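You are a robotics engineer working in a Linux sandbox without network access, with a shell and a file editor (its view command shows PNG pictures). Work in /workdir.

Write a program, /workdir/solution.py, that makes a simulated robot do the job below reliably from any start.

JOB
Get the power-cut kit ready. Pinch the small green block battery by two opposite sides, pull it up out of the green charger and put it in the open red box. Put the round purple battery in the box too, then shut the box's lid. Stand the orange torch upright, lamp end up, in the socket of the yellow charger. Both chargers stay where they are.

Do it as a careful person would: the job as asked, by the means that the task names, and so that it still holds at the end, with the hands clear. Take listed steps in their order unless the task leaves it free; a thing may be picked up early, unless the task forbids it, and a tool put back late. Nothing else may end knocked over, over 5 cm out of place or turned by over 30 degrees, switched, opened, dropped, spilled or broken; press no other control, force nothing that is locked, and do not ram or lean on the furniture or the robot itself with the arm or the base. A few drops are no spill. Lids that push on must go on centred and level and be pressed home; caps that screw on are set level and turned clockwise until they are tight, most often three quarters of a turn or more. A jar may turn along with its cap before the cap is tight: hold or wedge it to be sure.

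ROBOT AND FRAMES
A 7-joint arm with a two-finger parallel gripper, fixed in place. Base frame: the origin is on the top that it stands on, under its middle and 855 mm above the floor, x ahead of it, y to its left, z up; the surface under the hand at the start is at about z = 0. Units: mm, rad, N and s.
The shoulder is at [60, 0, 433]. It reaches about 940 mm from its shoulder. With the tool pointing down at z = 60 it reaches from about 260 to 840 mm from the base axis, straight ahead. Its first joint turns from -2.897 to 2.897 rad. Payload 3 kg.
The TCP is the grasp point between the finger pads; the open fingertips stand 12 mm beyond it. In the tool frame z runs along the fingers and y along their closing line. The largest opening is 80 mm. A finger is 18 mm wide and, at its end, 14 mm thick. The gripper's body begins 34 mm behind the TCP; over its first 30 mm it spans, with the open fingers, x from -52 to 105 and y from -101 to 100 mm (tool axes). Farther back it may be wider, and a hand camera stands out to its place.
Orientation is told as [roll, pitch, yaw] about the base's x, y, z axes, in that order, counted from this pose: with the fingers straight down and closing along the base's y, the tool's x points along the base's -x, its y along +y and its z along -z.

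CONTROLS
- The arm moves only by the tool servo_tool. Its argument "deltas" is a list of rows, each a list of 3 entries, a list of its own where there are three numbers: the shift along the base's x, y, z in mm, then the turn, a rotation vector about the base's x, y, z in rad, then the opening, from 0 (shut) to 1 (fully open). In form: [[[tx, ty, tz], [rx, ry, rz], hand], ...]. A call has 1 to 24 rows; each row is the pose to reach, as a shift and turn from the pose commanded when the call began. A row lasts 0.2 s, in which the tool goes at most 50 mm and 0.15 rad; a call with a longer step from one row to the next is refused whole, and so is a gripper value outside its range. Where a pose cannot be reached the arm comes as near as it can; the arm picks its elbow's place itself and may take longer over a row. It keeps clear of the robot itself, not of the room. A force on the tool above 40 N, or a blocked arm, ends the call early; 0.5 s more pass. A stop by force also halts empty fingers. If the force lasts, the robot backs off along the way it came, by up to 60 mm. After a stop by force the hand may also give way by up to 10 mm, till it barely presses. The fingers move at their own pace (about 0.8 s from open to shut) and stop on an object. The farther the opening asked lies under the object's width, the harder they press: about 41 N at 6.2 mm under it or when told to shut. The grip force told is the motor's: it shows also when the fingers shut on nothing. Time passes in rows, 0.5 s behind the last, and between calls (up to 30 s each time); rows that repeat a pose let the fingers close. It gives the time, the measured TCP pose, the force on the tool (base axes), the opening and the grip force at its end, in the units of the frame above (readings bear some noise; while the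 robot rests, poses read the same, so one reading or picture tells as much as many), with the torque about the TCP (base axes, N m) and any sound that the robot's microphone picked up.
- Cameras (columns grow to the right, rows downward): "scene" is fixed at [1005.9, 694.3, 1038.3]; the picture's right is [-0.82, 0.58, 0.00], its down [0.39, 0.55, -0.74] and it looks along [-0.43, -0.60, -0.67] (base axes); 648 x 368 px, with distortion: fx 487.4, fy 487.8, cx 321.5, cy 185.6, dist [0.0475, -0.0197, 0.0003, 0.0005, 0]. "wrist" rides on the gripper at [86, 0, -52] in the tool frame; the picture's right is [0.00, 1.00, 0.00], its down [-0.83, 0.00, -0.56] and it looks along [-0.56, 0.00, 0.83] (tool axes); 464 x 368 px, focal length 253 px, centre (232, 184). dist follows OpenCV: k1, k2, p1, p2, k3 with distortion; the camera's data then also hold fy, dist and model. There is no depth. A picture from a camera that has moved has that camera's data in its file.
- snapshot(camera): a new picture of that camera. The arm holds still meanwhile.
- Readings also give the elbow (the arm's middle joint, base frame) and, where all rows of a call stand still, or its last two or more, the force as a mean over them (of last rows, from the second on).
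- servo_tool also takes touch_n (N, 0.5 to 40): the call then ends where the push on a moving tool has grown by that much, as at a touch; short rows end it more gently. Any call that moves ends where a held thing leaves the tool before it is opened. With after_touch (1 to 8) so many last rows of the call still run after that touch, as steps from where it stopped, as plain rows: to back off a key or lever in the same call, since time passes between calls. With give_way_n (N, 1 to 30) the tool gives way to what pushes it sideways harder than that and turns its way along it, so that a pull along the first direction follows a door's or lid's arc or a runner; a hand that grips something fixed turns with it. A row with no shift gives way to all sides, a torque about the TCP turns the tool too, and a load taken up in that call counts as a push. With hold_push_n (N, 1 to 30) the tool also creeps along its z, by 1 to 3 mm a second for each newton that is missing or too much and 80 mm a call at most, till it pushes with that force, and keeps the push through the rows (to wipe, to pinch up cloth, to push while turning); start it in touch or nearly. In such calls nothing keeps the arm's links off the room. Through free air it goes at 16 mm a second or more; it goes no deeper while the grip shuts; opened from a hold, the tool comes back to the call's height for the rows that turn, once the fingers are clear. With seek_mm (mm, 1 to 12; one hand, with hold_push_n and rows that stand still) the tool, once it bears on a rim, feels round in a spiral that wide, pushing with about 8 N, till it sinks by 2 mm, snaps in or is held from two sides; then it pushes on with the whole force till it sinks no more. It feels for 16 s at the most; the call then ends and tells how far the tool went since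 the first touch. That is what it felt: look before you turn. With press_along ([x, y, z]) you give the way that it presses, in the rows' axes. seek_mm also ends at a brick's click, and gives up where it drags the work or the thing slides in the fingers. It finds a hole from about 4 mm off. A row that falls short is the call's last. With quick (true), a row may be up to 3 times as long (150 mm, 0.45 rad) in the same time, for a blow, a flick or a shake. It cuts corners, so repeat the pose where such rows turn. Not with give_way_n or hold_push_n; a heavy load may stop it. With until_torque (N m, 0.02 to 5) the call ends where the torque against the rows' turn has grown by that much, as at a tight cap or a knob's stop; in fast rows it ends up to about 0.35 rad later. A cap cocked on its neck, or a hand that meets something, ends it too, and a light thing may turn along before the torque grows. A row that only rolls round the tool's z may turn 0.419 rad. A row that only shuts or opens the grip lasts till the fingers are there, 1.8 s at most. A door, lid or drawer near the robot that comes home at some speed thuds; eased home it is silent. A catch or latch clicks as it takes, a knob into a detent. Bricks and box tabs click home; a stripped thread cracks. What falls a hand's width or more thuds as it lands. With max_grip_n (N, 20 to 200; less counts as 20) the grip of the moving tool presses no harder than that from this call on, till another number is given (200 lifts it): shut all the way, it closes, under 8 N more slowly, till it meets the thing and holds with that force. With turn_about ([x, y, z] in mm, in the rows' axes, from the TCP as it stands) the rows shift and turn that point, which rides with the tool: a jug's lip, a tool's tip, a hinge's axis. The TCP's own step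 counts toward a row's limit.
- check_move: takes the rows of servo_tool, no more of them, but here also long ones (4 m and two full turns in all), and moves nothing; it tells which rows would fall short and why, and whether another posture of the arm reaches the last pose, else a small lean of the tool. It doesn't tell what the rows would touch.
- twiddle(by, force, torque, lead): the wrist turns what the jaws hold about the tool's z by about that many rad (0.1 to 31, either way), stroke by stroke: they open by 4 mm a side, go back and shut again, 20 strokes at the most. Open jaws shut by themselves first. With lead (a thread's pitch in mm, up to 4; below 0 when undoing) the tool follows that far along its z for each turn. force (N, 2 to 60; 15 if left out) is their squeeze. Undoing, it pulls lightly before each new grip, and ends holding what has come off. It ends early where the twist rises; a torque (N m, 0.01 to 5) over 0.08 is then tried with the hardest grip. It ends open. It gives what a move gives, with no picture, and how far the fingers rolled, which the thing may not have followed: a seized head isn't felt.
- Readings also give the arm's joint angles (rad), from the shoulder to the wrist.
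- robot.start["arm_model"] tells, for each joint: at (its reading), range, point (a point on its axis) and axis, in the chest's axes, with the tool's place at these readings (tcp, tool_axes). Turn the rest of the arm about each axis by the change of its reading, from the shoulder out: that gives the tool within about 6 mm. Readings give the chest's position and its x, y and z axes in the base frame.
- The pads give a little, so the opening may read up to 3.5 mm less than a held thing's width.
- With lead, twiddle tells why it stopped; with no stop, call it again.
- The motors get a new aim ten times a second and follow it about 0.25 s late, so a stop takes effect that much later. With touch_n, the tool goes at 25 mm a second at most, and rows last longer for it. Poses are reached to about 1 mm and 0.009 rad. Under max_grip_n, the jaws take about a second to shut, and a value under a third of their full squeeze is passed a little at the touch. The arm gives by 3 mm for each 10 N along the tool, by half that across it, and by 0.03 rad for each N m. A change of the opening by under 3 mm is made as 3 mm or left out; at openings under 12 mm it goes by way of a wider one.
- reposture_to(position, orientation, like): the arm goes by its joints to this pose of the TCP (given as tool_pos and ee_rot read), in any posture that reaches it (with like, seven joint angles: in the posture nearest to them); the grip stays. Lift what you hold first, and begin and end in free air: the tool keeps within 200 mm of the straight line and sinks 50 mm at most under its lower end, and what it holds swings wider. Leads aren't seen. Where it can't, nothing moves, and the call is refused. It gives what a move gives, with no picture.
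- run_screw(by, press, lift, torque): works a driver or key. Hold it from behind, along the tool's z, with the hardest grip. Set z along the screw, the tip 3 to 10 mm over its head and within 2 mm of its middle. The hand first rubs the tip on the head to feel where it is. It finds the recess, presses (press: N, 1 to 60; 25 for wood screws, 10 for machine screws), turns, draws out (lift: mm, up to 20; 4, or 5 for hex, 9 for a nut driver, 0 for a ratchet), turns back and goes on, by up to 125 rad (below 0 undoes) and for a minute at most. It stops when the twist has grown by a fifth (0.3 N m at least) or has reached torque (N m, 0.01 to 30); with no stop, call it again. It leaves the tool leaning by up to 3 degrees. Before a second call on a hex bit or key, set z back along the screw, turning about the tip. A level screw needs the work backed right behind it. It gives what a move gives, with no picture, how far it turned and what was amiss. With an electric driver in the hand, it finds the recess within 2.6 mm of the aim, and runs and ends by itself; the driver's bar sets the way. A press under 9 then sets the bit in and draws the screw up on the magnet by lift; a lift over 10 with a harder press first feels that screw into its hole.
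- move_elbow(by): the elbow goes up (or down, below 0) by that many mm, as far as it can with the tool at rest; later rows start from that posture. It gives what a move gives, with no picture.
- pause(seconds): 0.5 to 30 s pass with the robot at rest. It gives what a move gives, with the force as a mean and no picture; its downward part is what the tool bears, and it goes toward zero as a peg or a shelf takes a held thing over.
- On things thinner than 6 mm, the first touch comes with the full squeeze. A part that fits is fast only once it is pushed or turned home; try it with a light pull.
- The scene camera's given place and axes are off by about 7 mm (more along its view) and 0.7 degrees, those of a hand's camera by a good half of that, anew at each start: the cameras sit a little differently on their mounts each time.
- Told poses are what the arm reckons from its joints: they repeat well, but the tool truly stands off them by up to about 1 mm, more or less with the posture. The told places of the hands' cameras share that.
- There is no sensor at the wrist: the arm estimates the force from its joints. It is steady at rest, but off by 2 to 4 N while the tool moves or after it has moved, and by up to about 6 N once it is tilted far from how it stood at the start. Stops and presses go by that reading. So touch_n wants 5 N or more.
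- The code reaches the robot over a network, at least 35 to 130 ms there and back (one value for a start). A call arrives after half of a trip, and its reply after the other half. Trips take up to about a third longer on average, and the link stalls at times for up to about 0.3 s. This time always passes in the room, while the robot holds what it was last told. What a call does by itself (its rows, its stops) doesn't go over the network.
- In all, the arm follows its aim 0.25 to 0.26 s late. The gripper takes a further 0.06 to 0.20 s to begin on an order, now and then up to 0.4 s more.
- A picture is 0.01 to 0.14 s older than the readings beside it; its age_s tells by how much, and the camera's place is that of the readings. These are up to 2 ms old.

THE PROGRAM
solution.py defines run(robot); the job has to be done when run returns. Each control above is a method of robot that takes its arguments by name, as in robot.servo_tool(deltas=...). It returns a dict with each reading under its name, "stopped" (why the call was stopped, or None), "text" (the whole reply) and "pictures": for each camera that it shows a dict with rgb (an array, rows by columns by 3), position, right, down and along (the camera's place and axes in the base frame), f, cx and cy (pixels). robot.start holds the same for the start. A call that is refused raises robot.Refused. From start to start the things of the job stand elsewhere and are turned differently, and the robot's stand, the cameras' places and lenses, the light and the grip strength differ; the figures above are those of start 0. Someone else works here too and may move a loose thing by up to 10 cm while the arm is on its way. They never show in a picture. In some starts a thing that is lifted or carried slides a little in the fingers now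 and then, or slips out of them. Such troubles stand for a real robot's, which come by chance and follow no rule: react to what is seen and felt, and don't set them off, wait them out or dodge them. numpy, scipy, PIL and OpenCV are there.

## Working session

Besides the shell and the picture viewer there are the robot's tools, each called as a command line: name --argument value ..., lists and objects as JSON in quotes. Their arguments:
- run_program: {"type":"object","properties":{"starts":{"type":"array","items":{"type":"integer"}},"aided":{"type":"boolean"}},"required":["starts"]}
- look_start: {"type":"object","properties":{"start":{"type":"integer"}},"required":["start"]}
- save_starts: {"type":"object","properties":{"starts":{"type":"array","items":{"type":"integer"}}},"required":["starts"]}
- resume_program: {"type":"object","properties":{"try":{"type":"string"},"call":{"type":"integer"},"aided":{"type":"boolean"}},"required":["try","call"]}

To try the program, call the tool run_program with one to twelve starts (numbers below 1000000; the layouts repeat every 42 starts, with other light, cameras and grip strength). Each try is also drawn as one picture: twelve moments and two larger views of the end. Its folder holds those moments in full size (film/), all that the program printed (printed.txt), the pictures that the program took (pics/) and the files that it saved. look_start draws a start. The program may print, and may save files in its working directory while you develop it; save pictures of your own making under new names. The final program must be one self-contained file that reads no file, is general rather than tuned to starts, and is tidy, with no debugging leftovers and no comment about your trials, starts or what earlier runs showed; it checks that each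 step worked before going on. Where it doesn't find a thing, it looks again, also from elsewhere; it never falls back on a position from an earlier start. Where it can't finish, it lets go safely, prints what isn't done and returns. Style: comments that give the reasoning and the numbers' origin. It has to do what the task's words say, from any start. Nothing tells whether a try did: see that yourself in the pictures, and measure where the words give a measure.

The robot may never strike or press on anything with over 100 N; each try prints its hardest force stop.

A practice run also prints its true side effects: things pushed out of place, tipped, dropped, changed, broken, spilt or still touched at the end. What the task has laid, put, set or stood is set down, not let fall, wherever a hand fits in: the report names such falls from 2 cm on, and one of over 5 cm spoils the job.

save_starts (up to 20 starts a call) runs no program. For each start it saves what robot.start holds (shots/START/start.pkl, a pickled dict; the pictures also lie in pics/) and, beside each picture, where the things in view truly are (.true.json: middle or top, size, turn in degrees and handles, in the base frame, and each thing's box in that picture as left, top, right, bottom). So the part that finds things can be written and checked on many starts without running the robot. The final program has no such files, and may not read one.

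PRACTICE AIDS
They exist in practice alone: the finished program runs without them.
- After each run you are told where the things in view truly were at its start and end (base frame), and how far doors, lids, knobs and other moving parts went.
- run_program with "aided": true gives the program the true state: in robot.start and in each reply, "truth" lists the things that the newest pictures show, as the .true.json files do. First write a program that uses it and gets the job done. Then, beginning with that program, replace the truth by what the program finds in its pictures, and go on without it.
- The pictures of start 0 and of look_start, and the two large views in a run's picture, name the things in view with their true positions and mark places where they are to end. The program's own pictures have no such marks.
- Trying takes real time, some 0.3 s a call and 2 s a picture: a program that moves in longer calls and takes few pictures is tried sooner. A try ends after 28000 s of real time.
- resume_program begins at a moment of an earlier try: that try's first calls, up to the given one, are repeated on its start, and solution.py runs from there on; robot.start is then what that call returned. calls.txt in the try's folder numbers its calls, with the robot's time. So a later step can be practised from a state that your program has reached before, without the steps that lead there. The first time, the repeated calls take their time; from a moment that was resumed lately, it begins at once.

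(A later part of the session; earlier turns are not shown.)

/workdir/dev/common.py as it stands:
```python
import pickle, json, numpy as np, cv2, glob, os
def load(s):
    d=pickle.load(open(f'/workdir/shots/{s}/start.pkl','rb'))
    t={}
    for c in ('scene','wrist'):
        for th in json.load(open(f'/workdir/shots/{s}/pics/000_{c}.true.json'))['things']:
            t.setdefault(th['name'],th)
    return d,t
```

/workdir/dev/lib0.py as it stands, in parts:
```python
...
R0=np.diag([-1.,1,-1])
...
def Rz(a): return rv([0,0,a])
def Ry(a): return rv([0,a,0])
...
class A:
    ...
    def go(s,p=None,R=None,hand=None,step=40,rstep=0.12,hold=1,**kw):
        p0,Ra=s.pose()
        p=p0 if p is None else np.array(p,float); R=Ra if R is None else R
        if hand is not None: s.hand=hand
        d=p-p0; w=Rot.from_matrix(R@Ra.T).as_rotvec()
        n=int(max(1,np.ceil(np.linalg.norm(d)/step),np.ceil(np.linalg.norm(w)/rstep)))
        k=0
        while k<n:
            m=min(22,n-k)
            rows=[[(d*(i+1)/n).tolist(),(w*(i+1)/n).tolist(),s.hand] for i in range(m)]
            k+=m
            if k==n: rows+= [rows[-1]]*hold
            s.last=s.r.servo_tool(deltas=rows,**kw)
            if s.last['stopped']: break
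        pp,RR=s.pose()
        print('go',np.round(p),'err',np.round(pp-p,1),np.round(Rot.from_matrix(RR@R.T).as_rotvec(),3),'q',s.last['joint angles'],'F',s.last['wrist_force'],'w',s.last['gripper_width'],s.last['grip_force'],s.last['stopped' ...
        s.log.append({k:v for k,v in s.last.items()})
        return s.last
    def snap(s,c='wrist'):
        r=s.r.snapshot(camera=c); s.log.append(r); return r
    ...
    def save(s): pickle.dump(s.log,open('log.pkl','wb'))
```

View /workdir/dev/v.png

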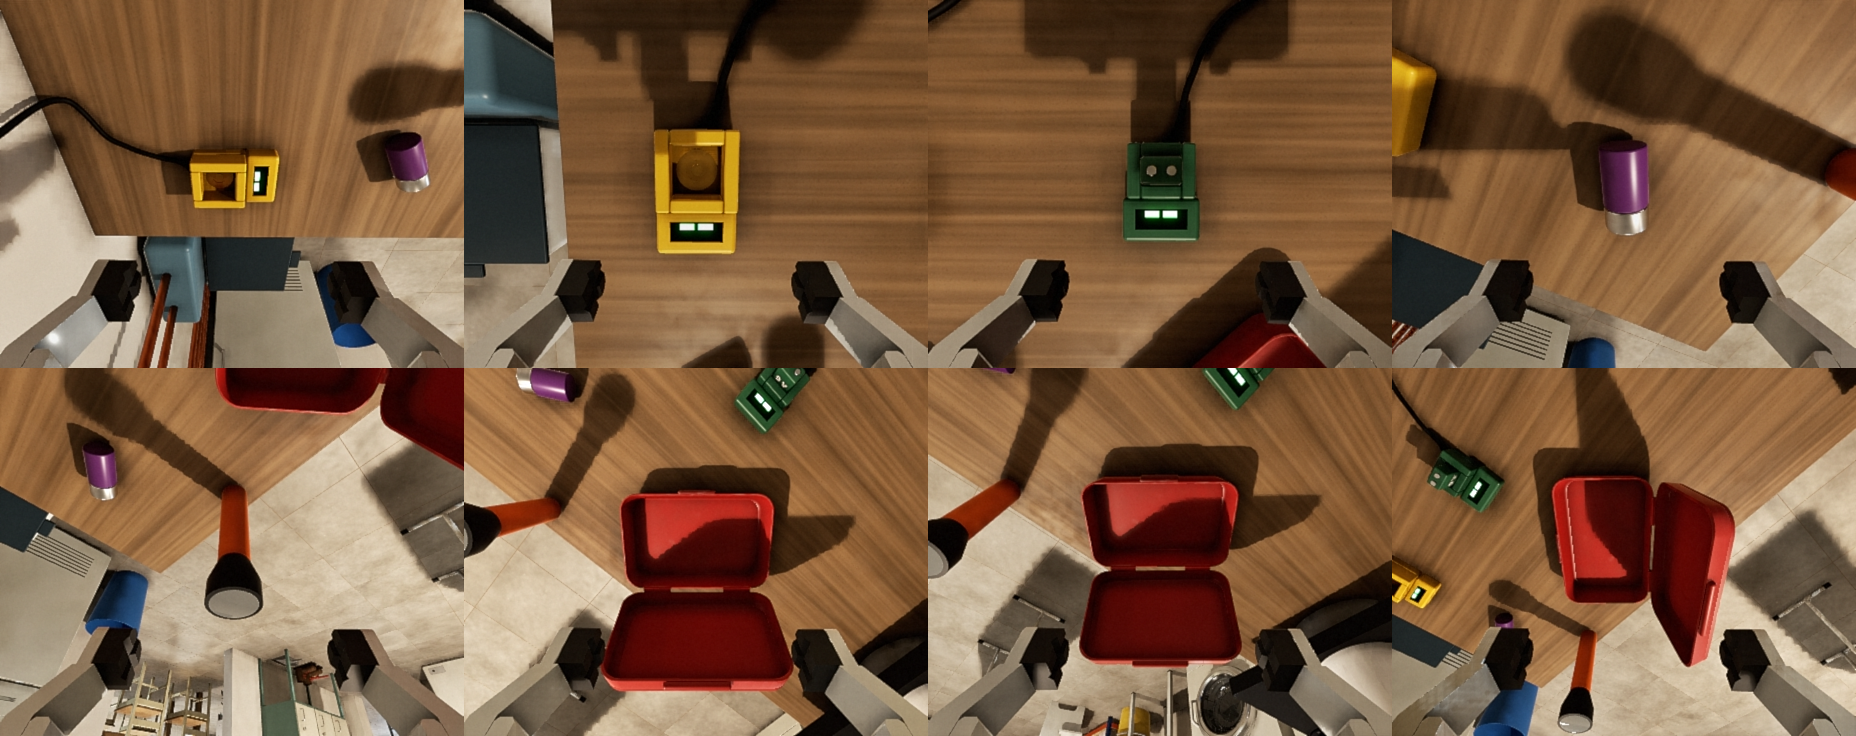

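View /workdir/dev/v2.png

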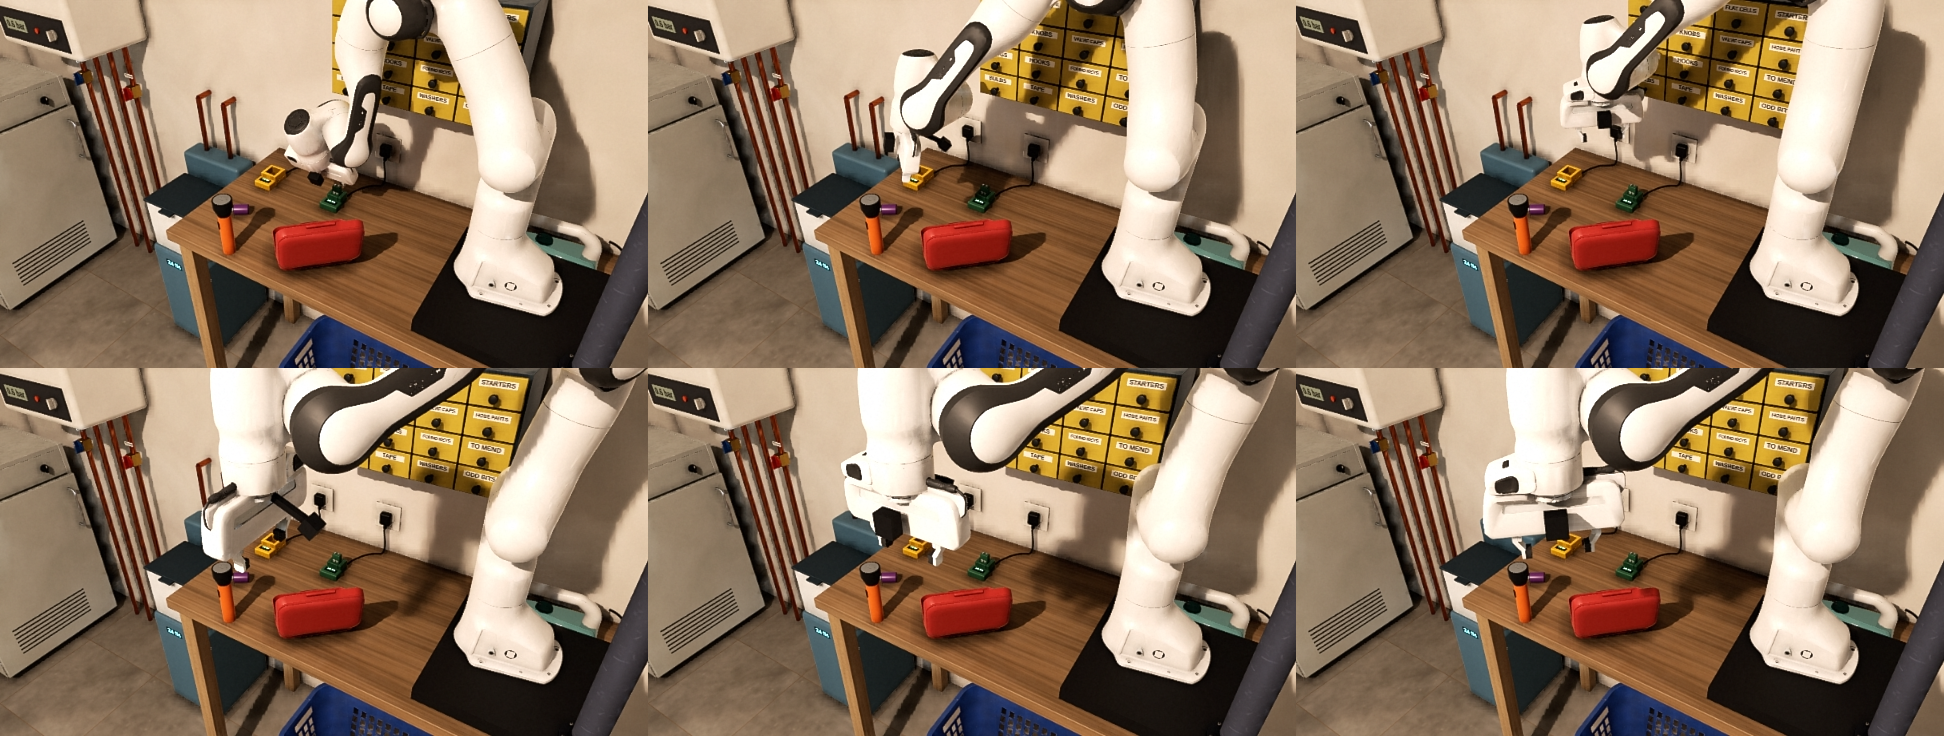

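```bash
cd /workdir
cat > dev/kin.py <<'E'
import numpy as np, cv2, pickle, json
from scipy.spatial.transform import Rotation as Rot
def rz(a): c,s=np.cos(a),np.sin(a); return np.array([[c,-s,0],[s,c,0],[0,0,1.]])
def ry(a): c,s=np.cos(a),np.sin(a); return np.array([[c,0,s],[0,1.,0],[-s,0,c]])
OFF=np.array([[60,0,433],[0,0,0],[0,0,0],[82.5,0,316],[-82.5,0,384],[0,0,0],[-88,0,0],[0,0,207.]])
def fk(q):
    R=np.eye(3);p=np.zeros(3);F=[]
    for i in range(7):
        p=p+R@OFF[i]; R=R@(rz if i%2==0 else ry)(q[i]); F.append((p,R))
    F.append((p+R@OFF[7],R)); return F
def proj(c,X):
    X=np.atleast_2d(X)-np.array(c['position']); x=X@np.array(c['right']);y=X@np.array(c['down']);z=X@np.array(c['along'])
    x=x/z;y=y/z
    if 'dist' in c:
        k1,k2,p1,p2,k3=c['dist'];r2=x*x+y*y;g=1+k1*r2+k2*r2*r2+k3*r2**3
        x,y=x*g+2*p1*x*y+p2*(r2+2*x*x),y*g+p1*(r2+2*y*y)+2*p2*x*y
    return np.stack([c['cx']+c['f']*x,c['cy']+c.get('fy',c['f'])*y],1),z
def cap(k,a,b,ra,rb,n): return [(k,*(np.array(a)+(np.array(b)-np.array(a))*t),ra+(rb-ra)*t) for t in np.linspace(0,1,n)]
SP=(cap(2,(0,0,100),(0,0,250),62,62,4)+cap(3,(0,-55,0),(0,55,0),58,58,4)+cap(3,(-60,0,60),(-82,0,160),60,58,3)
 +cap(4,(0,20,-200),(0,80,-130),55,40,3)+cap(4,(0,85,-100),(0,85,-40),38,45,3)+cap(4,(0,0,0),(0,80,0),52,54,3)
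 +cap(5,(-44,0,0),(-88,0,0),52,48,2)+cap(5,(-88,0,-45),(-88,0,70),46,46,4)
 +cap(7,(0,0,-115),(-0,-60,-120),46,28,3))
if __name__=='__main__':
    L=pickle.load(open('/workdir/runs/004_start1/log.pkl','rb'))
    ims=[];q=None
    for r in L:
        if 'joint angles' in r:
            q=r['joint angles'];F=fk(q); 
            print(np.round(F[7][0]-r['tool_pos'],1),np.round(F[3][0]-r['elbow'],1))
        if 'scene' in r.get('pictures',{}):
            c=r['pictures']['scene']; S=2
            im=cv2.resize(c['rgb'][:,:,::-1],None,fx=S,fy=S,interpolation=cv2.INTER_CUBIC)
            for k,x,y,z,rr in SP:
                p,R=F[k]; uv,d=proj(c,p+R@[x,y,z])
                cv2.circle(im,tuple((uv[0]*S).astype(int)),int(rr*c['f']/d[0]*S),(0,200,0),1)
            p,R=F[7]
            for lo,hi in (((-32,-104,-126),(32,100,-34)),((-52,-20,-100),(-20,20,-40)),((70,-16,-80),(105,16,-40))):
                C=np.array([[(lo,hi)[i][0],(lo,hi)[j][1],(lo,hi)[k][2]] for i in(0,1) for j in(0,1) for k in(0,1)])
                uv=(proj(c,p+C@R.T)[0]*S).astype(int)
                for i in range(8):
                    for b in(1,2,4):
                        if not i&b: cv2.line(im,tuple(uv[i]),tuple(uv[i|b]),(255,0,0),1)
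            ims.append(im[:500,350:950])
    cv2.imwrite('/workdir/dev/v.png',np.vstack([np.hstack(ims[:3]),np.hstack(ims[3:6])]))
E
cd dev; python3 kin.py | tail -8
```

```text
[-0.2  1.  -0.7] [-0.3  0.4 -0.4]
[-0.  -0.  -0.7] [ 0.8 -0.1 -0.1]
[-0.5 -0.7 -0.3] [-0.3  0.1  0.3]
[-0.2  0.6  0.1] [ 0.3 -0.3  0.2]
[-0.  -0.4  0.3] [-0.3 -0.  -0.2]
[0.  0.5 0.4] [ 0.2 -0.3  0.2]
[0.  0.1 0.2] [-0.2  0.3  0.1]
[-0.  -0.   0.3] [ 0.2  0.2 -0.4]
```

View /workdir/dev/v.png

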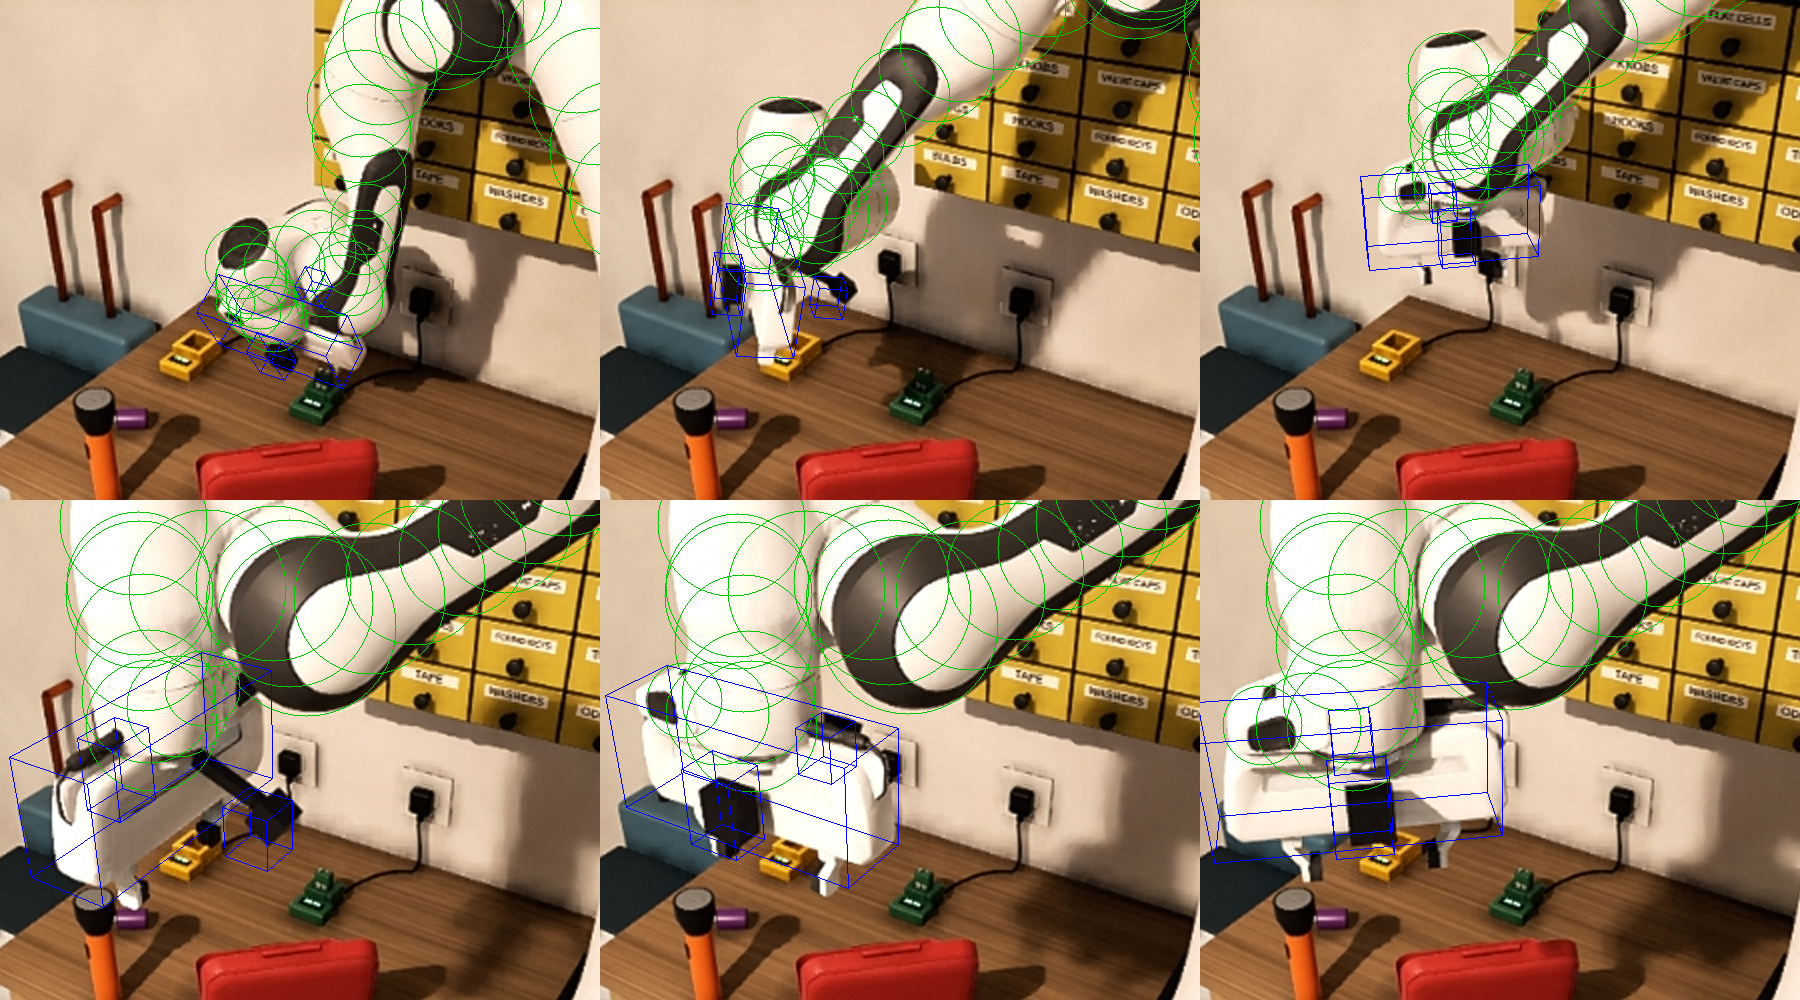

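```bash
cd /workdir/runs/004_start1; python3 -c "
import cv2,numpy as np
def crop(n,x,y,w,h,s=4):
    im=cv2.imread(f'pics/{n}.png'); return cv2.resize(im[y:y+h,x:x+w],None,fx=s,fy=s,interpolation=cv2.INTER_CUBIC)
a=np.hstack([crop('008_wrist',175,115,115,150),crop('012_wrist',175,115,115,150),crop('020_wrist',175,110,115,150),crop('003_wrist',178,105,115,150)])
b=np.hstack([crop('025_wrist',125,110,230,220),crop('031_wrist',135,95,230,220)])
cv2.imwrite('/workdir/dev/v.png',np.vstack([a,b]))
"
```

```text
(no output)
```

View /workdir/dev/v.png

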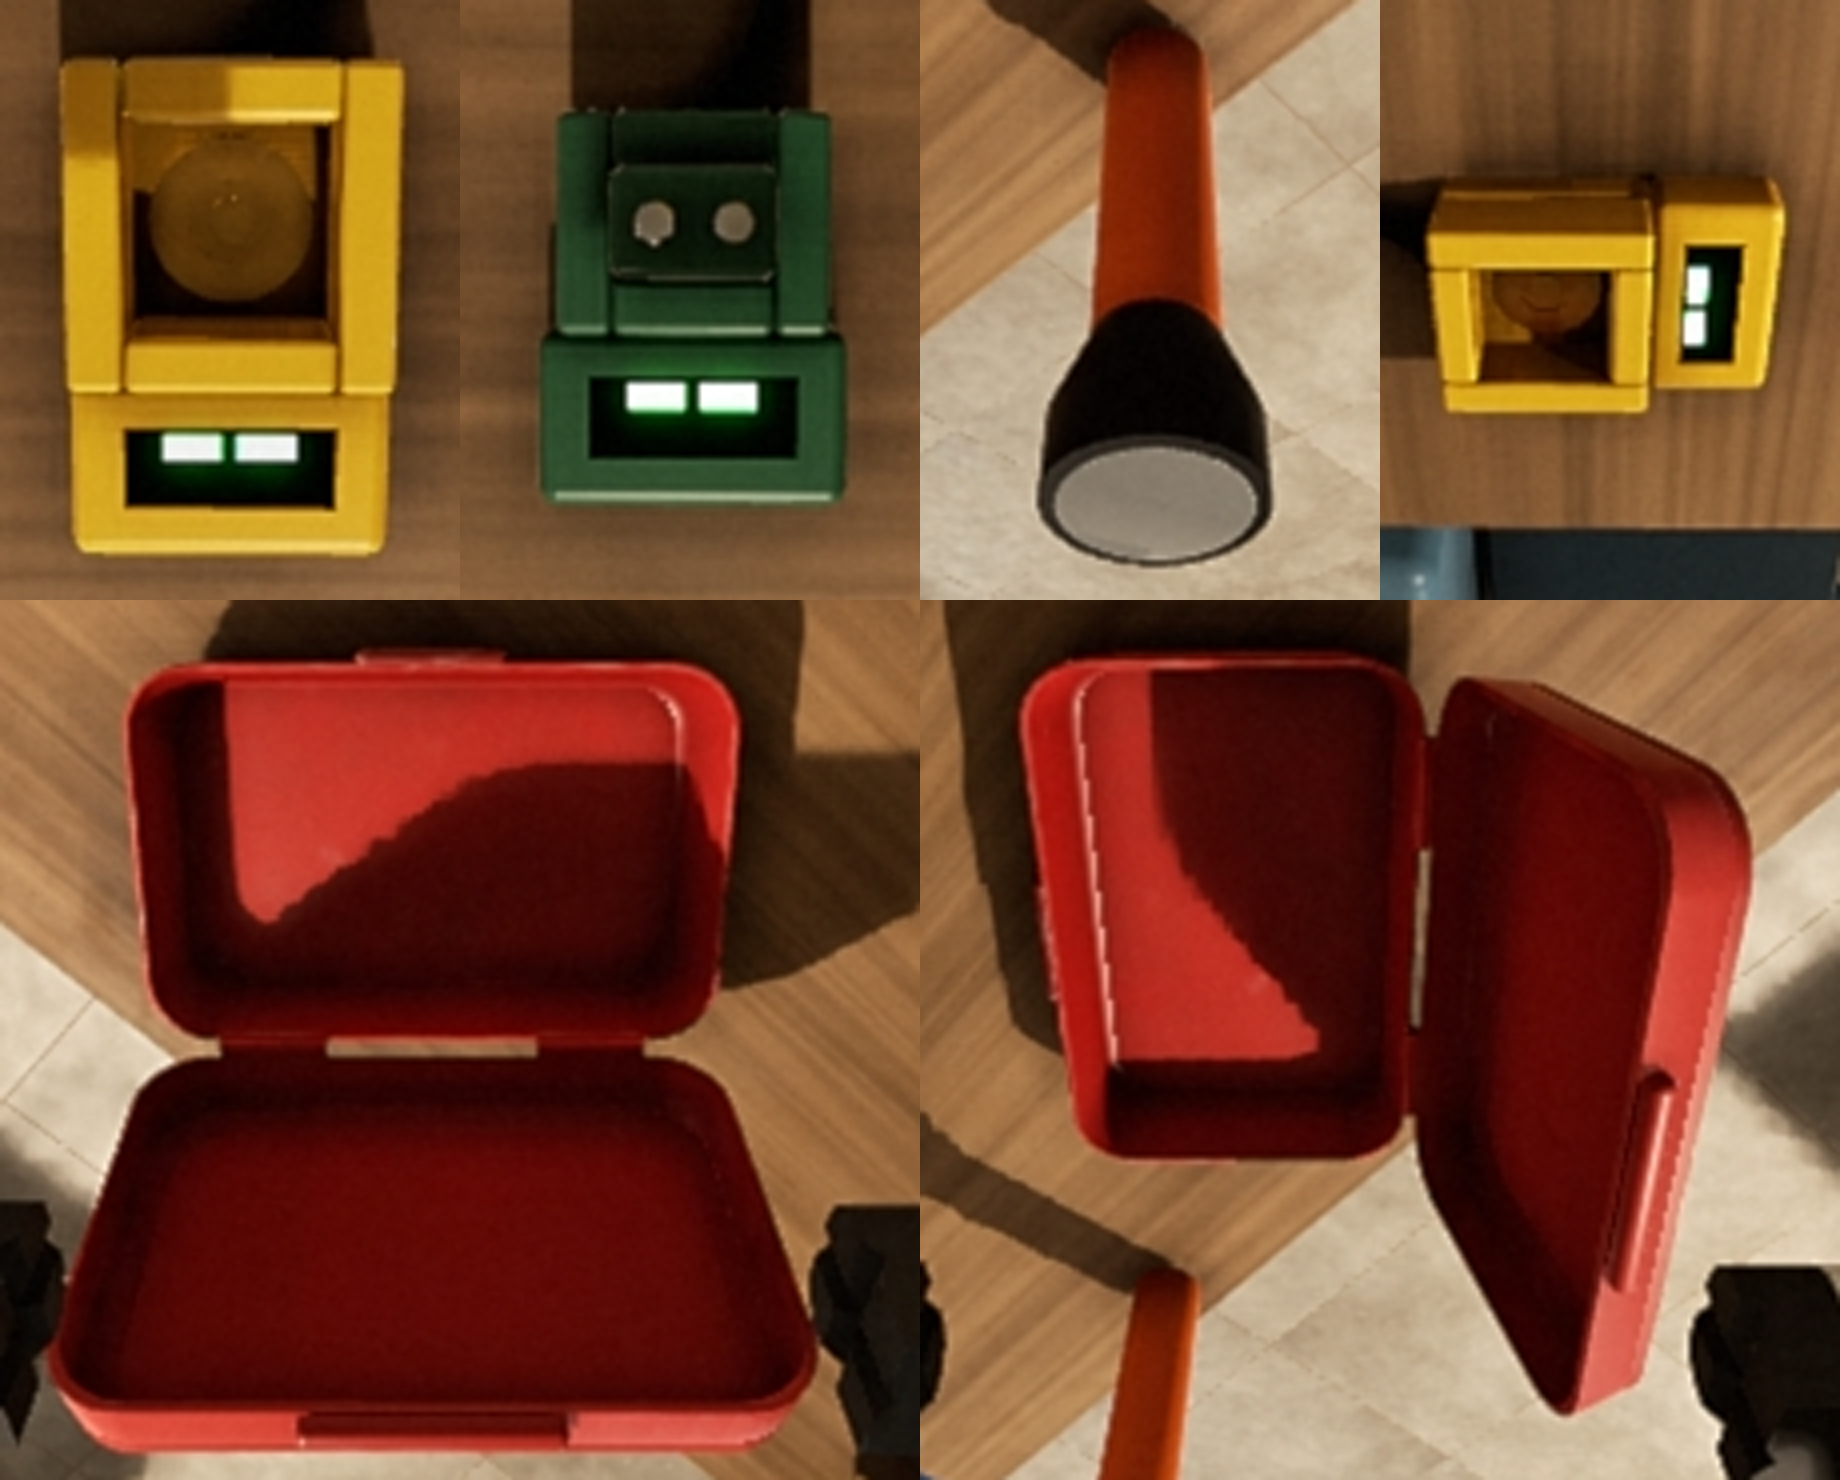

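```bash
cd /workdir; cat dev/lib0.py | sed "s/,list(s.last.get('pictures',{})), \[k for k in s.last if k not in s.r.start\])/,{k:v for k,v in s.last.items() if k not in s.r.start and 'allow' not in k})/" > dev/lib1.py; cat dev/lib1.py > solution.py; cat >> solution.py <<'E'
def O(y,p): return Rz(y)@Ry(p)@R0
def tr(a,*names):
    for t in a.last['truth']:
        if any(n in t['name'] for n in names): print('   T',t['name'],t.get('centre'),t.get('yaw'),t.get('tilt'),t.get('now'))
def run(robot):
    a=A(robot)
    T={t['name']:t for t in robot.start['truth']}
    a.go([580,-40,300],O(1.0,0.3))
    R=O(np.pi/2,0.5)
    a.go([550,-122,140],R); a.snap()
    a.go([550,-170,85],R,hand=0.6); a.snap()
    a.go([550,-170,53],R,step=10); a.snap()
    a.go(hand=0.0,hold=6); a.snap(); tr(a,'spare b','battery ch')
    for z in (55,58,62,70,85,100):
        a.go([550,-170,z],R,step=5); tr(a,'spare b','battery ch')
    a.snap()
    yaw=np.radians(42); c=np.array([490,54,0.]); ex=np.array([np.cos(yaw),np.sin(yaw),0]); ey=np.array([-np.sin(yaw),np.cos(yaw),0])
    Z=np.array([0,0,1.])
    a.go([550,-130,120],R)
    R=O(yaw,0.5)
    pl=c-ey*35+ex*20
    a.go(pl+Z*110,R); a.snap(); a.snap('scene')
    a.go(pl+Z*58,R)
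    a.go(pl+Z*35,R,step=3,touch_n=6); tr(a,'spare b','lunch box')
    a.go(hand=0.55,hold=4); a.snap(); tr(a,'spare b','lunch box')
    a.go(pl+Z*150,R); a.snap()
    a.go([640,-20,220],O(0.5,0),hand=1)
    dy=np.radians(-58+90)
    R=O(dy,0)
    a.go([769,32,110],R); a.snap()
    a.go([769,32,18],R,step=20); a.snap()
    a.go(hand=0,hold=6); tr(a,'torch battery')
    a.go([769,32,60],R,step=20); a.snap(); tr(a,'torch battery')
    a.go([700,-20,100],R)
    R=O(yaw,0)
    pl=c-ey*30-ex*40
    a.go(pl+Z*100-ey*20,R); a.snap()
    a.go(pl+Z*35,R)
    a.go(pl+Z*10,R,step=3,touch_n=6); tr(a,'torch battery','lunch box')
    a.go(hand=0.6,hold=4); a.snap(); tr(a,'torch battery','lunch box')
    a.go(pl+Z*260,R); a.snap(); tr(a,'torch battery','lunch box','spare b')
    # lid
    piv=np.array([442,106,45.]); fw=-ey
    R=O(yaw+np.pi/2,0)
    a.go(piv-fw*90+Z*200,R,hand=0)
    a.go(piv-fw*90+Z*122,R); a.snap()
    for x in (-70,-55,-40,-25,-10,5,20):
        a.go(piv+fw*x+Z*122,R,step=8); a.snap(); tr(a,'lunch box')
    a.snap('scene')
    a.save()
E
```

```text
(no output)
```

run_program --starts '[1]' --aided true

```text
start 1: the program ran to its end; ended at 61 s after 61 calls; force stops 0; side effects: none; picture: runs/005_start1/film.png
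truly, at the start (base frame, mm): charged spare battery middle [550.0, -170.0, 38.0], turned -180.0 degrees; lunch box middle [490.0, 54.0, 22.0], turned 42.0 degrees; torch battery middle [769.0, 32.0, 16.0], turned -58.0 degrees; second lunch box lid middle [414.0, 136.0, 110.0], turned to 105.0 degrees (shut 0.0, open 105.0); orange torch middle [684.0, 172.0, 86.0], turned 149.0 degrees; torch charger cradle top [790.0, -170.0, 13.0], turned -180.0 degrees; spares cabinet bulbs drawer middle [520.0, -243.0, 375.0], slid to 0.0 (shut 0.0, open 120.0); spares cabinet plugs drawer middle [520.0, -243.0, 443.0], slid to 0.0 (shut 0.0, open 120.0); spares cabinet tape drawer middle [407.0, -243.0, 375.0], slid to 0.0 (shut 0.0, open 120.0); spares cabinet hooks drawer middle [407.0, -243.0, 443.0], slid to 0.0 (shut 0.0, open 120.0); spares cabinet knobs drawer middle [407.0, -243.0, 511.0], slid to -0.0 (shut 0.0, open 120.0); spares cabinet washers drawer middle [294.0, -243.0, 375.0], slid to 0.0 (shut 0.0, open 120.0); spares cabinet found keys drawer middle [294.0, -243.0, 443.0], slid to 0.0 (shut 0.0, open 120.0); spares cabinet pen cells drawer middle [520.0, -243.0, 579.0], slid to 0.0 (shut 0.0, open 120.0); spares cabinet torch cells drawer middle [407.0, -243.0, 579.0], slid to 0.0 (shut 0.0, open 120.0); spares cabinet valve caps drawer middle [294.0, -243.0, 511.0], slid to 0.0 (shut 0.0, open 120.0)
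truly, at the end (base frame, mm): lunch box middle [501.0, 44.0, 22.0], turned 42.0 degrees; second lunch box lid middle [502.0, 43.0, 70.0], turned to 2.6 degrees (shut 0.0, open 105.0); orange torch middle [684.0, 172.0, 86.0], turned 149.0 degrees; torch charger cradle top [790.0, -170.0, 13.0], turned -180.0 degrees; battery charger middle [550.0, -153.0, 17.0], turned -180.0 degrees; spares cabinet tape drawer middle [407.0, -243.0, 375.0], slid to 0.0 (shut 0.0, open 120.0); spares cabinet bulbs drawer middle [520.0, -243.0, 375.0], slid to 0.0 (shut 0.0, open 120.0); battery charger cord middle [498.0, -282.0, 22.0]; battery charger plug middle [470.0, -338.0, 125.0], turned -180.0 degrees; spares cabinet washers drawer middle [294.0, -243.0, 375.0], slid to 0.0 (shut 0.0, open 120.0); spares cabinet hooks drawer middle [407.0, -243.0, 443.0], slid to 0.0 (shut 0.0, open 120.0); spares cabinet plugs drawer middle [520.0, -243.0, 443.0], slid to 0.0 (shut 0.0, open 120.0); torch charger middle [790.0, -153.0, 17.0], turned -180.0 degrees
truly, parts that move: second lunch box lid turns from 0 (shut) to 105 (open) degrees: 105 at the start, 2.6 to 105 on the way, 2.6 at the end; spares cabinet bulbs drawer slides from 0 (shut) to 120 (open) mm: 0 at the start, 0 to 0 on the way, 0 at the end; spares cabinet plugs drawer slides from 0 (shut) to 120 (open) mm: 0 at the start, 0 to 0 on the way, 0 at the end; spares cabinet tape drawer slides from 0 (shut) to 120 (open) mm: 0 at the start, 0 to 0 on the way, 0 at the end; spares cabinet hooks drawer slides from 0 (shut) to 120 (open) mm: 0 at the start, 0 to 0 on the way, 0 at the end; spares cabinet knobs drawer slides from 0 (shut) to 120 (open) mm: -0 at the start, -0 to -0 on the way, -0 at the end; spares cabinet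 washers drawer slides from 0 (shut) to 120 (open) mm: 0 at the start, 0 to 0 on the way, 0 at the end; spares cabinet found keys drawer slides from 0 (shut) to 120 (open) mm: 0 at the start, 0 to 0 on the way, 0 at the end
, 2.656, 0.028, 0.545, -0.74] F [0.1, 2.4, 0.0] w 47.8 0.0 None {'the forearm leant on something, up to 9 N': ''}
   T charged spare battery [535.0, 35.0, 29.0] 132.0 0 None
   T lunch box [498.0, 48.0, 22.0] 42.0 0 None
   T torch battery [477.0, 10.0, 20.0] -48.0 48 None
   T second lunch box lid [422.0, 131.0, 110.0] None None 105.0
go [382. 173. 245.] err [0.1 0.1 0.1] [-0.003  0.     0.003] q [0.206, -0.166, 0.312, 2.833, 0.11, 0.469, -1.892] F [0.3, -0.6, -1.0] w 0.0 33.4 None {}
go [382. 173. 167.] err [-0.2 -0.7  0. ] [0.005 0.005 0.003] q [0.183, 0.138, 0.265, 2.817, -0.155, 0.195, -1.709] F [-2.5, 1.1, 1.2] w 0.0 33.1 None {}
go [395. 158. 167.] err [ 0.3  0.5 -0.2] [-0.001 -0.001 -0.007] q [0.162, 0.148, 0.234, 2.798, -0.18, 0.202, -1.726] F [0.5, 1.9, 0.5] w 0.0 33.4 None {}
   T lunch box [498.0, 48.0, 22.0] 42.0 0 None
   T second lunch box lid [422.0, 131.0, 110.0] None None 105.0
go [405. 147. 167.] err [-0.3 -0.1  0.7] [-0.001 -0.001  0.003] q [0.131, 0.152, 0.23, 2.787, -0.175, 0.209, -1.777] F [-0.8, 0.4, -1.4] w 0.0 32.9 None {}
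   T lunch box [498.0, 48.0, 22.0] 42.0 0 None
   T second lunch box lid [425.0, 128.0, 112.0] None None 101.3
go [415. 136. 167.] err [ 0.2  0.1 -0.8] [-0.001 -0.001  0.003] q [0.105, 0.166, 0.218, 2.768, -0.18, 0.213, -1.812] F [0.3, 2.5, 0.3] w 0.0 32.8 None {}
   T lunch box [501.0, 44.0, 22.0] 42.0 0 None
   T second lunch box lid [433.0, 120.0, 115.0] None None 96.6
go [425. 125. 167.] err [ 0.4 -0.7  0.7] [ 0.005  0.005 -0.007] q [0.059, 0.169, 0.229, 2.752, -0.143, 0.229, -1.873] F [-0.6, 1.1, -0.8] w 0.0 32.7 None {}
   T lunch box [501.0, 44.0, 22.0] 42.0 0 None
   T second lunch box lid [439.0, 114.0, 118.0] None None 89.7
go [435. 113. 167.] err [-0.6  0.7 -0.3] [-0.001 -0.001  0.003] q [0.052, 0.183, 0.204, 2.735, -0.175, 0.23, -1.885] F [-0.5, 1.3, 0.5] w 0.0 33.7 None {}
   T lunch box [501.0, 44.0, 22.0] 42.0 0 None
   T second lunch box lid [445.0, 107.0, 120.0] None None 82.8
go [445. 102. 167.] err [ 0.3  0.  -0.3] [-0.001 -0.001  0.003] q [0.024, 0.195, 0.197, 2.712, -0.171, 0.239, -1.922] F [0.1, 1.9, 0.5] w 0.0 33.2 None {}
   T lunch box [501.0, 44.0, 22.0] 42.0 0 None
   T second lunch box lid [453.0, 98.0, 122.0] None None 74.2
go [455.  91. 167.] err [ 0.4 -0.   0.2] [ 0.005  0.002 -0.005] q [-0.014, 0.206, 0.204, 2.691, -0.145, 0.253, -1.97] F [-1.0, 2.4, -0.5] w 0.0 33.4 None {}
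   T lunch box [501.0, 44.0, 22.0] 42.0 0 None
   T second lunch box lid [502.0, 43.0, 70.0] None None 2.6
```

```bash
cd /workdir/runs/005_start1; sed 's/ err \[[^]]*\] \[[^]]*\]//' printed.txt | cut -c1-230 | head -64
```

```text
go [580. -40. 300.] q [0.007, 0.183, -0.012, 2.171, -0.3, 0.977, -0.812] F [-0.4, 0.7, 0.9] w 80.1 0.0 None {}
go [ 550. -122.  140.] q [0.019, 0.473, -0.201, 2.306, -0.991, 0.487, -0.815] F [0.8, 0.9, 0.9] w 80.1 0.1 None {}
go [ 550. -170.   85.] q [-0.023, 0.656, -0.269, 2.203, -1.087, 0.365, -0.763] F [-0.2, 1.5, 0.7] w 47.9 0.1 None {}
go [ 550. -170.   53.] q [-0.01, 0.75, -0.281, 2.152, -1.11, 0.335, -0.702] F [0.4, 0.9, -0.8] w 47.9 0.0 None {}
go [ 550. -170.   53.] q [-0.01, 0.749, -0.281, 2.152, -1.11, 0.335, -0.702] F [0.5, 0.4, -0.2] w 26.0 43.4 None {'mean force': [0.61, 0.5, -0.34]}
   T charged spare battery [549.0, -170.0, 38.0] 180.0 0 None
   T battery charger [550.0, -153.0, 17.0] -180.0 0 None
   T battery charger cord [498.0, -282.0, 22.0] None None None
   T battery charger plug [470.0, -338.0, 125.0] -180.0 90 None
go [ 550. -170.   55.] q [-0.009, 0.745, -0.281, 2.154, -1.115, 0.333, -0.707] F [1.0, 0.2, -0.6] w 26.0 43.1 None {}
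   T charged spare battery [550.0, -169.0, 39.0] -180.0 0 None
   T battery charger [550.0, -153.0, 17.0] -180.0 0 None
   T battery charger cord [498.0, -282.0, 22.0] None None None
   T battery charger plug [470.0, -338.0, 125.0] -180.0 90 None
go [ 550. -170.   58.] q [-0.012, 0.735, -0.283, 2.161, -1.114, 0.335, -0.714] F [-0.1, 0.2, -2.6] w 26.0 43.2 None {}
   T charged spare battery [549.0, -171.0, 43.0] -180.0 0 None
   T battery charger [550.0, -153.0, 17.0] -180.0 0 None
   T battery charger cord [498.0, -282.0, 22.0] None None None
   T battery charger plug [470.0, -338.0, 125.0] -180.0 90 None
go [ 550. -170.   62.] q [-0.012, 0.723, -0.279, 2.168, -1.108, 0.342, -0.721] F [0.6, 0.4, -2.6] w 26.0 43.2 None {}
   T charged spare battery [550.0, -170.0, 47.0] -180.0 0 None
   T battery charger [550.0, -153.0, 17.0] -180.0 0 None
   T battery charger cord [498.0, -282.0, 22.0] None None None
   T battery charger plug [470.0, -338.0, 125.0] -180.0 90 None
go [ 550. -170.   70.] q [-0.03, 0.696, -0.264, 2.18, -1.08, 0.356, -0.754] F [0.1, 1.8, -0.3] w 24.8 42.5 None {}
   T charged spare battery [549.0, -171.0, 38.0] -179.0 3 None
   T battery charger [550.0, -153.0, 17.0] -180.0 0 None
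   T battery charger cord [498.0, -282.0, 22.0] None None None
   T battery charger plug [470.0, -338.0, 125.0] -180.0 90 None
go [ 550. -170.   85.] q [-0.024, 0.656, -0.267, 2.203, -1.086, 0.368, -0.764] F [1.4, 1.6, -0.2] w 24.7 43.0 None {}
   T charged spare battery [549.0, -171.0, 52.0] -179.0 3 None
   T battery charger [550.0, -153.0, 17.0] -180.0 0 None
   T battery charger cord [498.0, -282.0, 22.0] None None None
   T battery charger plug [470.0, -338.0, 125.0] -180.0 90 None
go [ 550. -170.  100.] q [-0.031, 0.613, -0.258, 2.225, -1.065, 0.389, -0.798] F [0.9, 0.6, -1.3] w 24.7 43.4 None {}
   T charged spare battery [550.0, -171.0, 67.0] -179.0 3 None
   T battery charger [550.0, -153.0, 17.0] -180.0 0 None
   T battery charger cord [498.0, -282.0, 22.0] None None None
   T battery charger plug [470.0, -338.0, 125.0] -180.0 90 None
go [ 550. -130.  120.] q [0.014, 0.532, -0.213, 2.278, -1.014, 0.457, -0.784] F [1.5, 0.8, 0.3] w 24.7 43.0 None {}
go [528.  41. 110.] q [0.147, 0.593, 0.016, 2.129, -0.358, 0.887, -0.281] F [0.5, 1.1, 0.4] w 24.7 43.2 None {}
go [528.  41.  58.] q [0.154, 0.723, 0.003, 2.072, -0.375, 0.812, -0.257] F [-0.8, 2.9, 7.6] w 24.8 43.2 None {}
go [528.  41.  35.] q [0.154, 0.723, 0.003, 2.073, -0.375, 0.81, -0.255] F [-0.2, 2.2, 2.5] w 24.7 43.0 stopped in row 2: the force on the tool changed by as much as was asked; the commanded pose now lies on the row's line, as far
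   T charged spare battery [529.0, 41.0, 29.0] 133.0 0 None
   T lunch box [490.0, 54.0, 22.0] 42.0 0 None
   T second lunch box lid [414.0, 136.0, 110.0] None None 105.0
go [530.  42.  60.] q [0.154, 0.721, 0.003, 2.077, -0.375, 0.808, -0.255] F [1.2, 3.1, 1.7] w 43.7 0.0 None {'mean force': [1.1, 2.85, 1.78]}
   T charged spare battery [528.0, 40.0, 29.0] 133.0 0 None
   T lunch box [490.0, 54.0, 22.0] 42.0 0 None
   T second lunch box lid [414.0, 136.0, 110.0] None None 105.0
go [528.  41. 150.] q [0.136, 0.496, 0.028, 2.155, -0.33, 0.951, -0.311] F [1.3, 3.6, 0.4] w 43.7 0.1 None {}
go [640. -20. 220.] q [-0.105, 0.408, 0.07, 2.112, -0.049, 0.62, -0.497] F [-0.6, 1.6, -0.8] w 79.7 0.0 None {}
go [769.  32. 110.] q [-0.01, 0.953, 0.068, 1.463, -0.089, 0.73, -0.464] F [-0.7, 1.4, 0.2] w 79.7 0.1 None {}
go [769.  32.  18.] q [-0.005, 1.173, 0.065, 1.314, -0.093, 0.66, -0.468] F [-0.3, 2.8, 1.2] w 79.7 0.1 None {}
go [769.  33.  18.] q [-0.007, 1.175, 0.065, 1.312, -0.093, 0.66, -0.469] F [0.7, 1.9, 0.4] w 30.9 43.4 None {'mean force': [0.54, 1.9, 0.39]}
   T torch battery [769.0, 32.0, 16.0] -58.0 0 None
go [769.  32.  60.] q [-0.009, 1.063, 0.066, 1.401, -0.094, 0.677, -0.463] F [0.2, 2.5, -1.2] w 30.8 43.8 None {}
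   T torch battery [768.0, 32.0, 57.0] -58.0 4 None
go [700. -20. 100.] q [-0.099, 0.803, 0.068, 1.799, -0.096, 0.541, -0.529] F [-0.3, 2.8, -1.4] w 30.8 43.1 None {}
go [494. -10. 100.] q [-0.126, 0.469, 0.063, 2.541, -0.197, 0.141, -0.611] F [2.5, 1.6, -1.0] w 30.8 43.1 None {}
go [480.   5.  35.] q [-0.014, 0.675, -0.016, 2.498, -0.211, -0.038, -0.548] F [0.1, 2.2, -1.1] w 30.8 43.1 None {}
go [480.   5.  10.] q [-0.01, 0.712, -0.019, 2.478, -0.211, -0.054, -0.546] F [-0.3, 0.9, -1.8] w 30.8 43.3 stopped in row 6: the force on the tool changed by as much as was asked; the commanded pose now lies on the row's line, as
   T lunch box [491.0, 52.0, 22.0] 42.0 0 None
   T torch battery [479.0, 5.0, 21.0] -48.0 4 None
```

```bash
cd /workdir/runs/005_start1; sed 's/ err \[[^]]*\] \[[^]]*\]//' printed.txt | cut -c1-330 | sed -n 61,76p | grep -v 'lid'; python3 -c "
import cv2,numpy as np,glob
fs=sorted(glob.glob('pics/*_wrist.png'))[1:]
print(len(fs))
ims=[]
for f in fs[:16]+fs[-4:]:
    im=cv2.imread(f); cv2.putText(im,f[5:8],(5,20),0,0.7,(0,255,255),2); ims.append(cv2.resize(im,None,fx=0.8,fy=0.8,interpolation=cv2.INTER_AREA))
cv2.imwrite('/workdir/dev/v.png',np.vstack([np.hstack(ims[i:i+5]) for i in range(0,20,5)]))
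"
```

```text
go [480.   5.  35.] q [-0.014, 0.675, -0.016, 2.498, -0.211, -0.038, -0.548] F [0.1, 2.2, -1.1] w 30.8 43.1 None {}
go [480.   5.  10.] q [-0.01, 0.712, -0.019, 2.478, -0.211, -0.054, -0.546] F [-0.3, 0.9, -1.8] w 30.8 43.3 stopped in row 6: the force on the tool changed by as much as was asked; the commanded pose now lies on the row's line, as far along as the tool got {'the forearm leant on something, up to 13 N': '', 'stopped in row 6': "t
   T lunch box [491.0, 52.0, 22.0] 42.0 0 None
   T torch battery [479.0, 5.0, 21.0] -48.0 4 None
go [480.   5.  24.] q [-0.005, 0.709, -0.021, 2.478, -0.209, -0.047, -0.543] F [2.0, 3.4, 2.6] w 47.8 0.1 None {'mean force': [-1.56, 3.84, 1.95], 'the forearm leant on something, up to 24 N': ''}
   T lunch box [498.0, 48.0, 22.0] 42.0 0 None
   T torch battery [477.0, 10.0, 20.0] -48.0 48 None
go [480.   5. 260.] q [-0.202, -0.056, 0.215, 2.656, 0.028, 0.545, -0.74] F [0.1, 2.4, 0.0] w 47.8 0.0 None {'the forearm leant on something, up to 9 N': ''}
   T charged spare battery [535.0, 35.0, 29.0] 132.0 0 None
   T lunch box [498.0, 48.0, 22.0] 42.0 0 None
   T torch battery [477.0, 10.0, 20.0] -48.0 48 None
go [382. 173. 245.] q [0.206, -0.166, 0.312, 2.833, 0.11, 0.469, -1.892] F [0.3, -0.6, -1.0] w 0.0 33.4 None {}
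go [382. 173. 167.] q [0.183, 0.138, 0.265, 2.817, -0.155, 0.195, -1.709] F [-2.5, 1.1, 1.2] w 0.0 33.1 None {}
22
```

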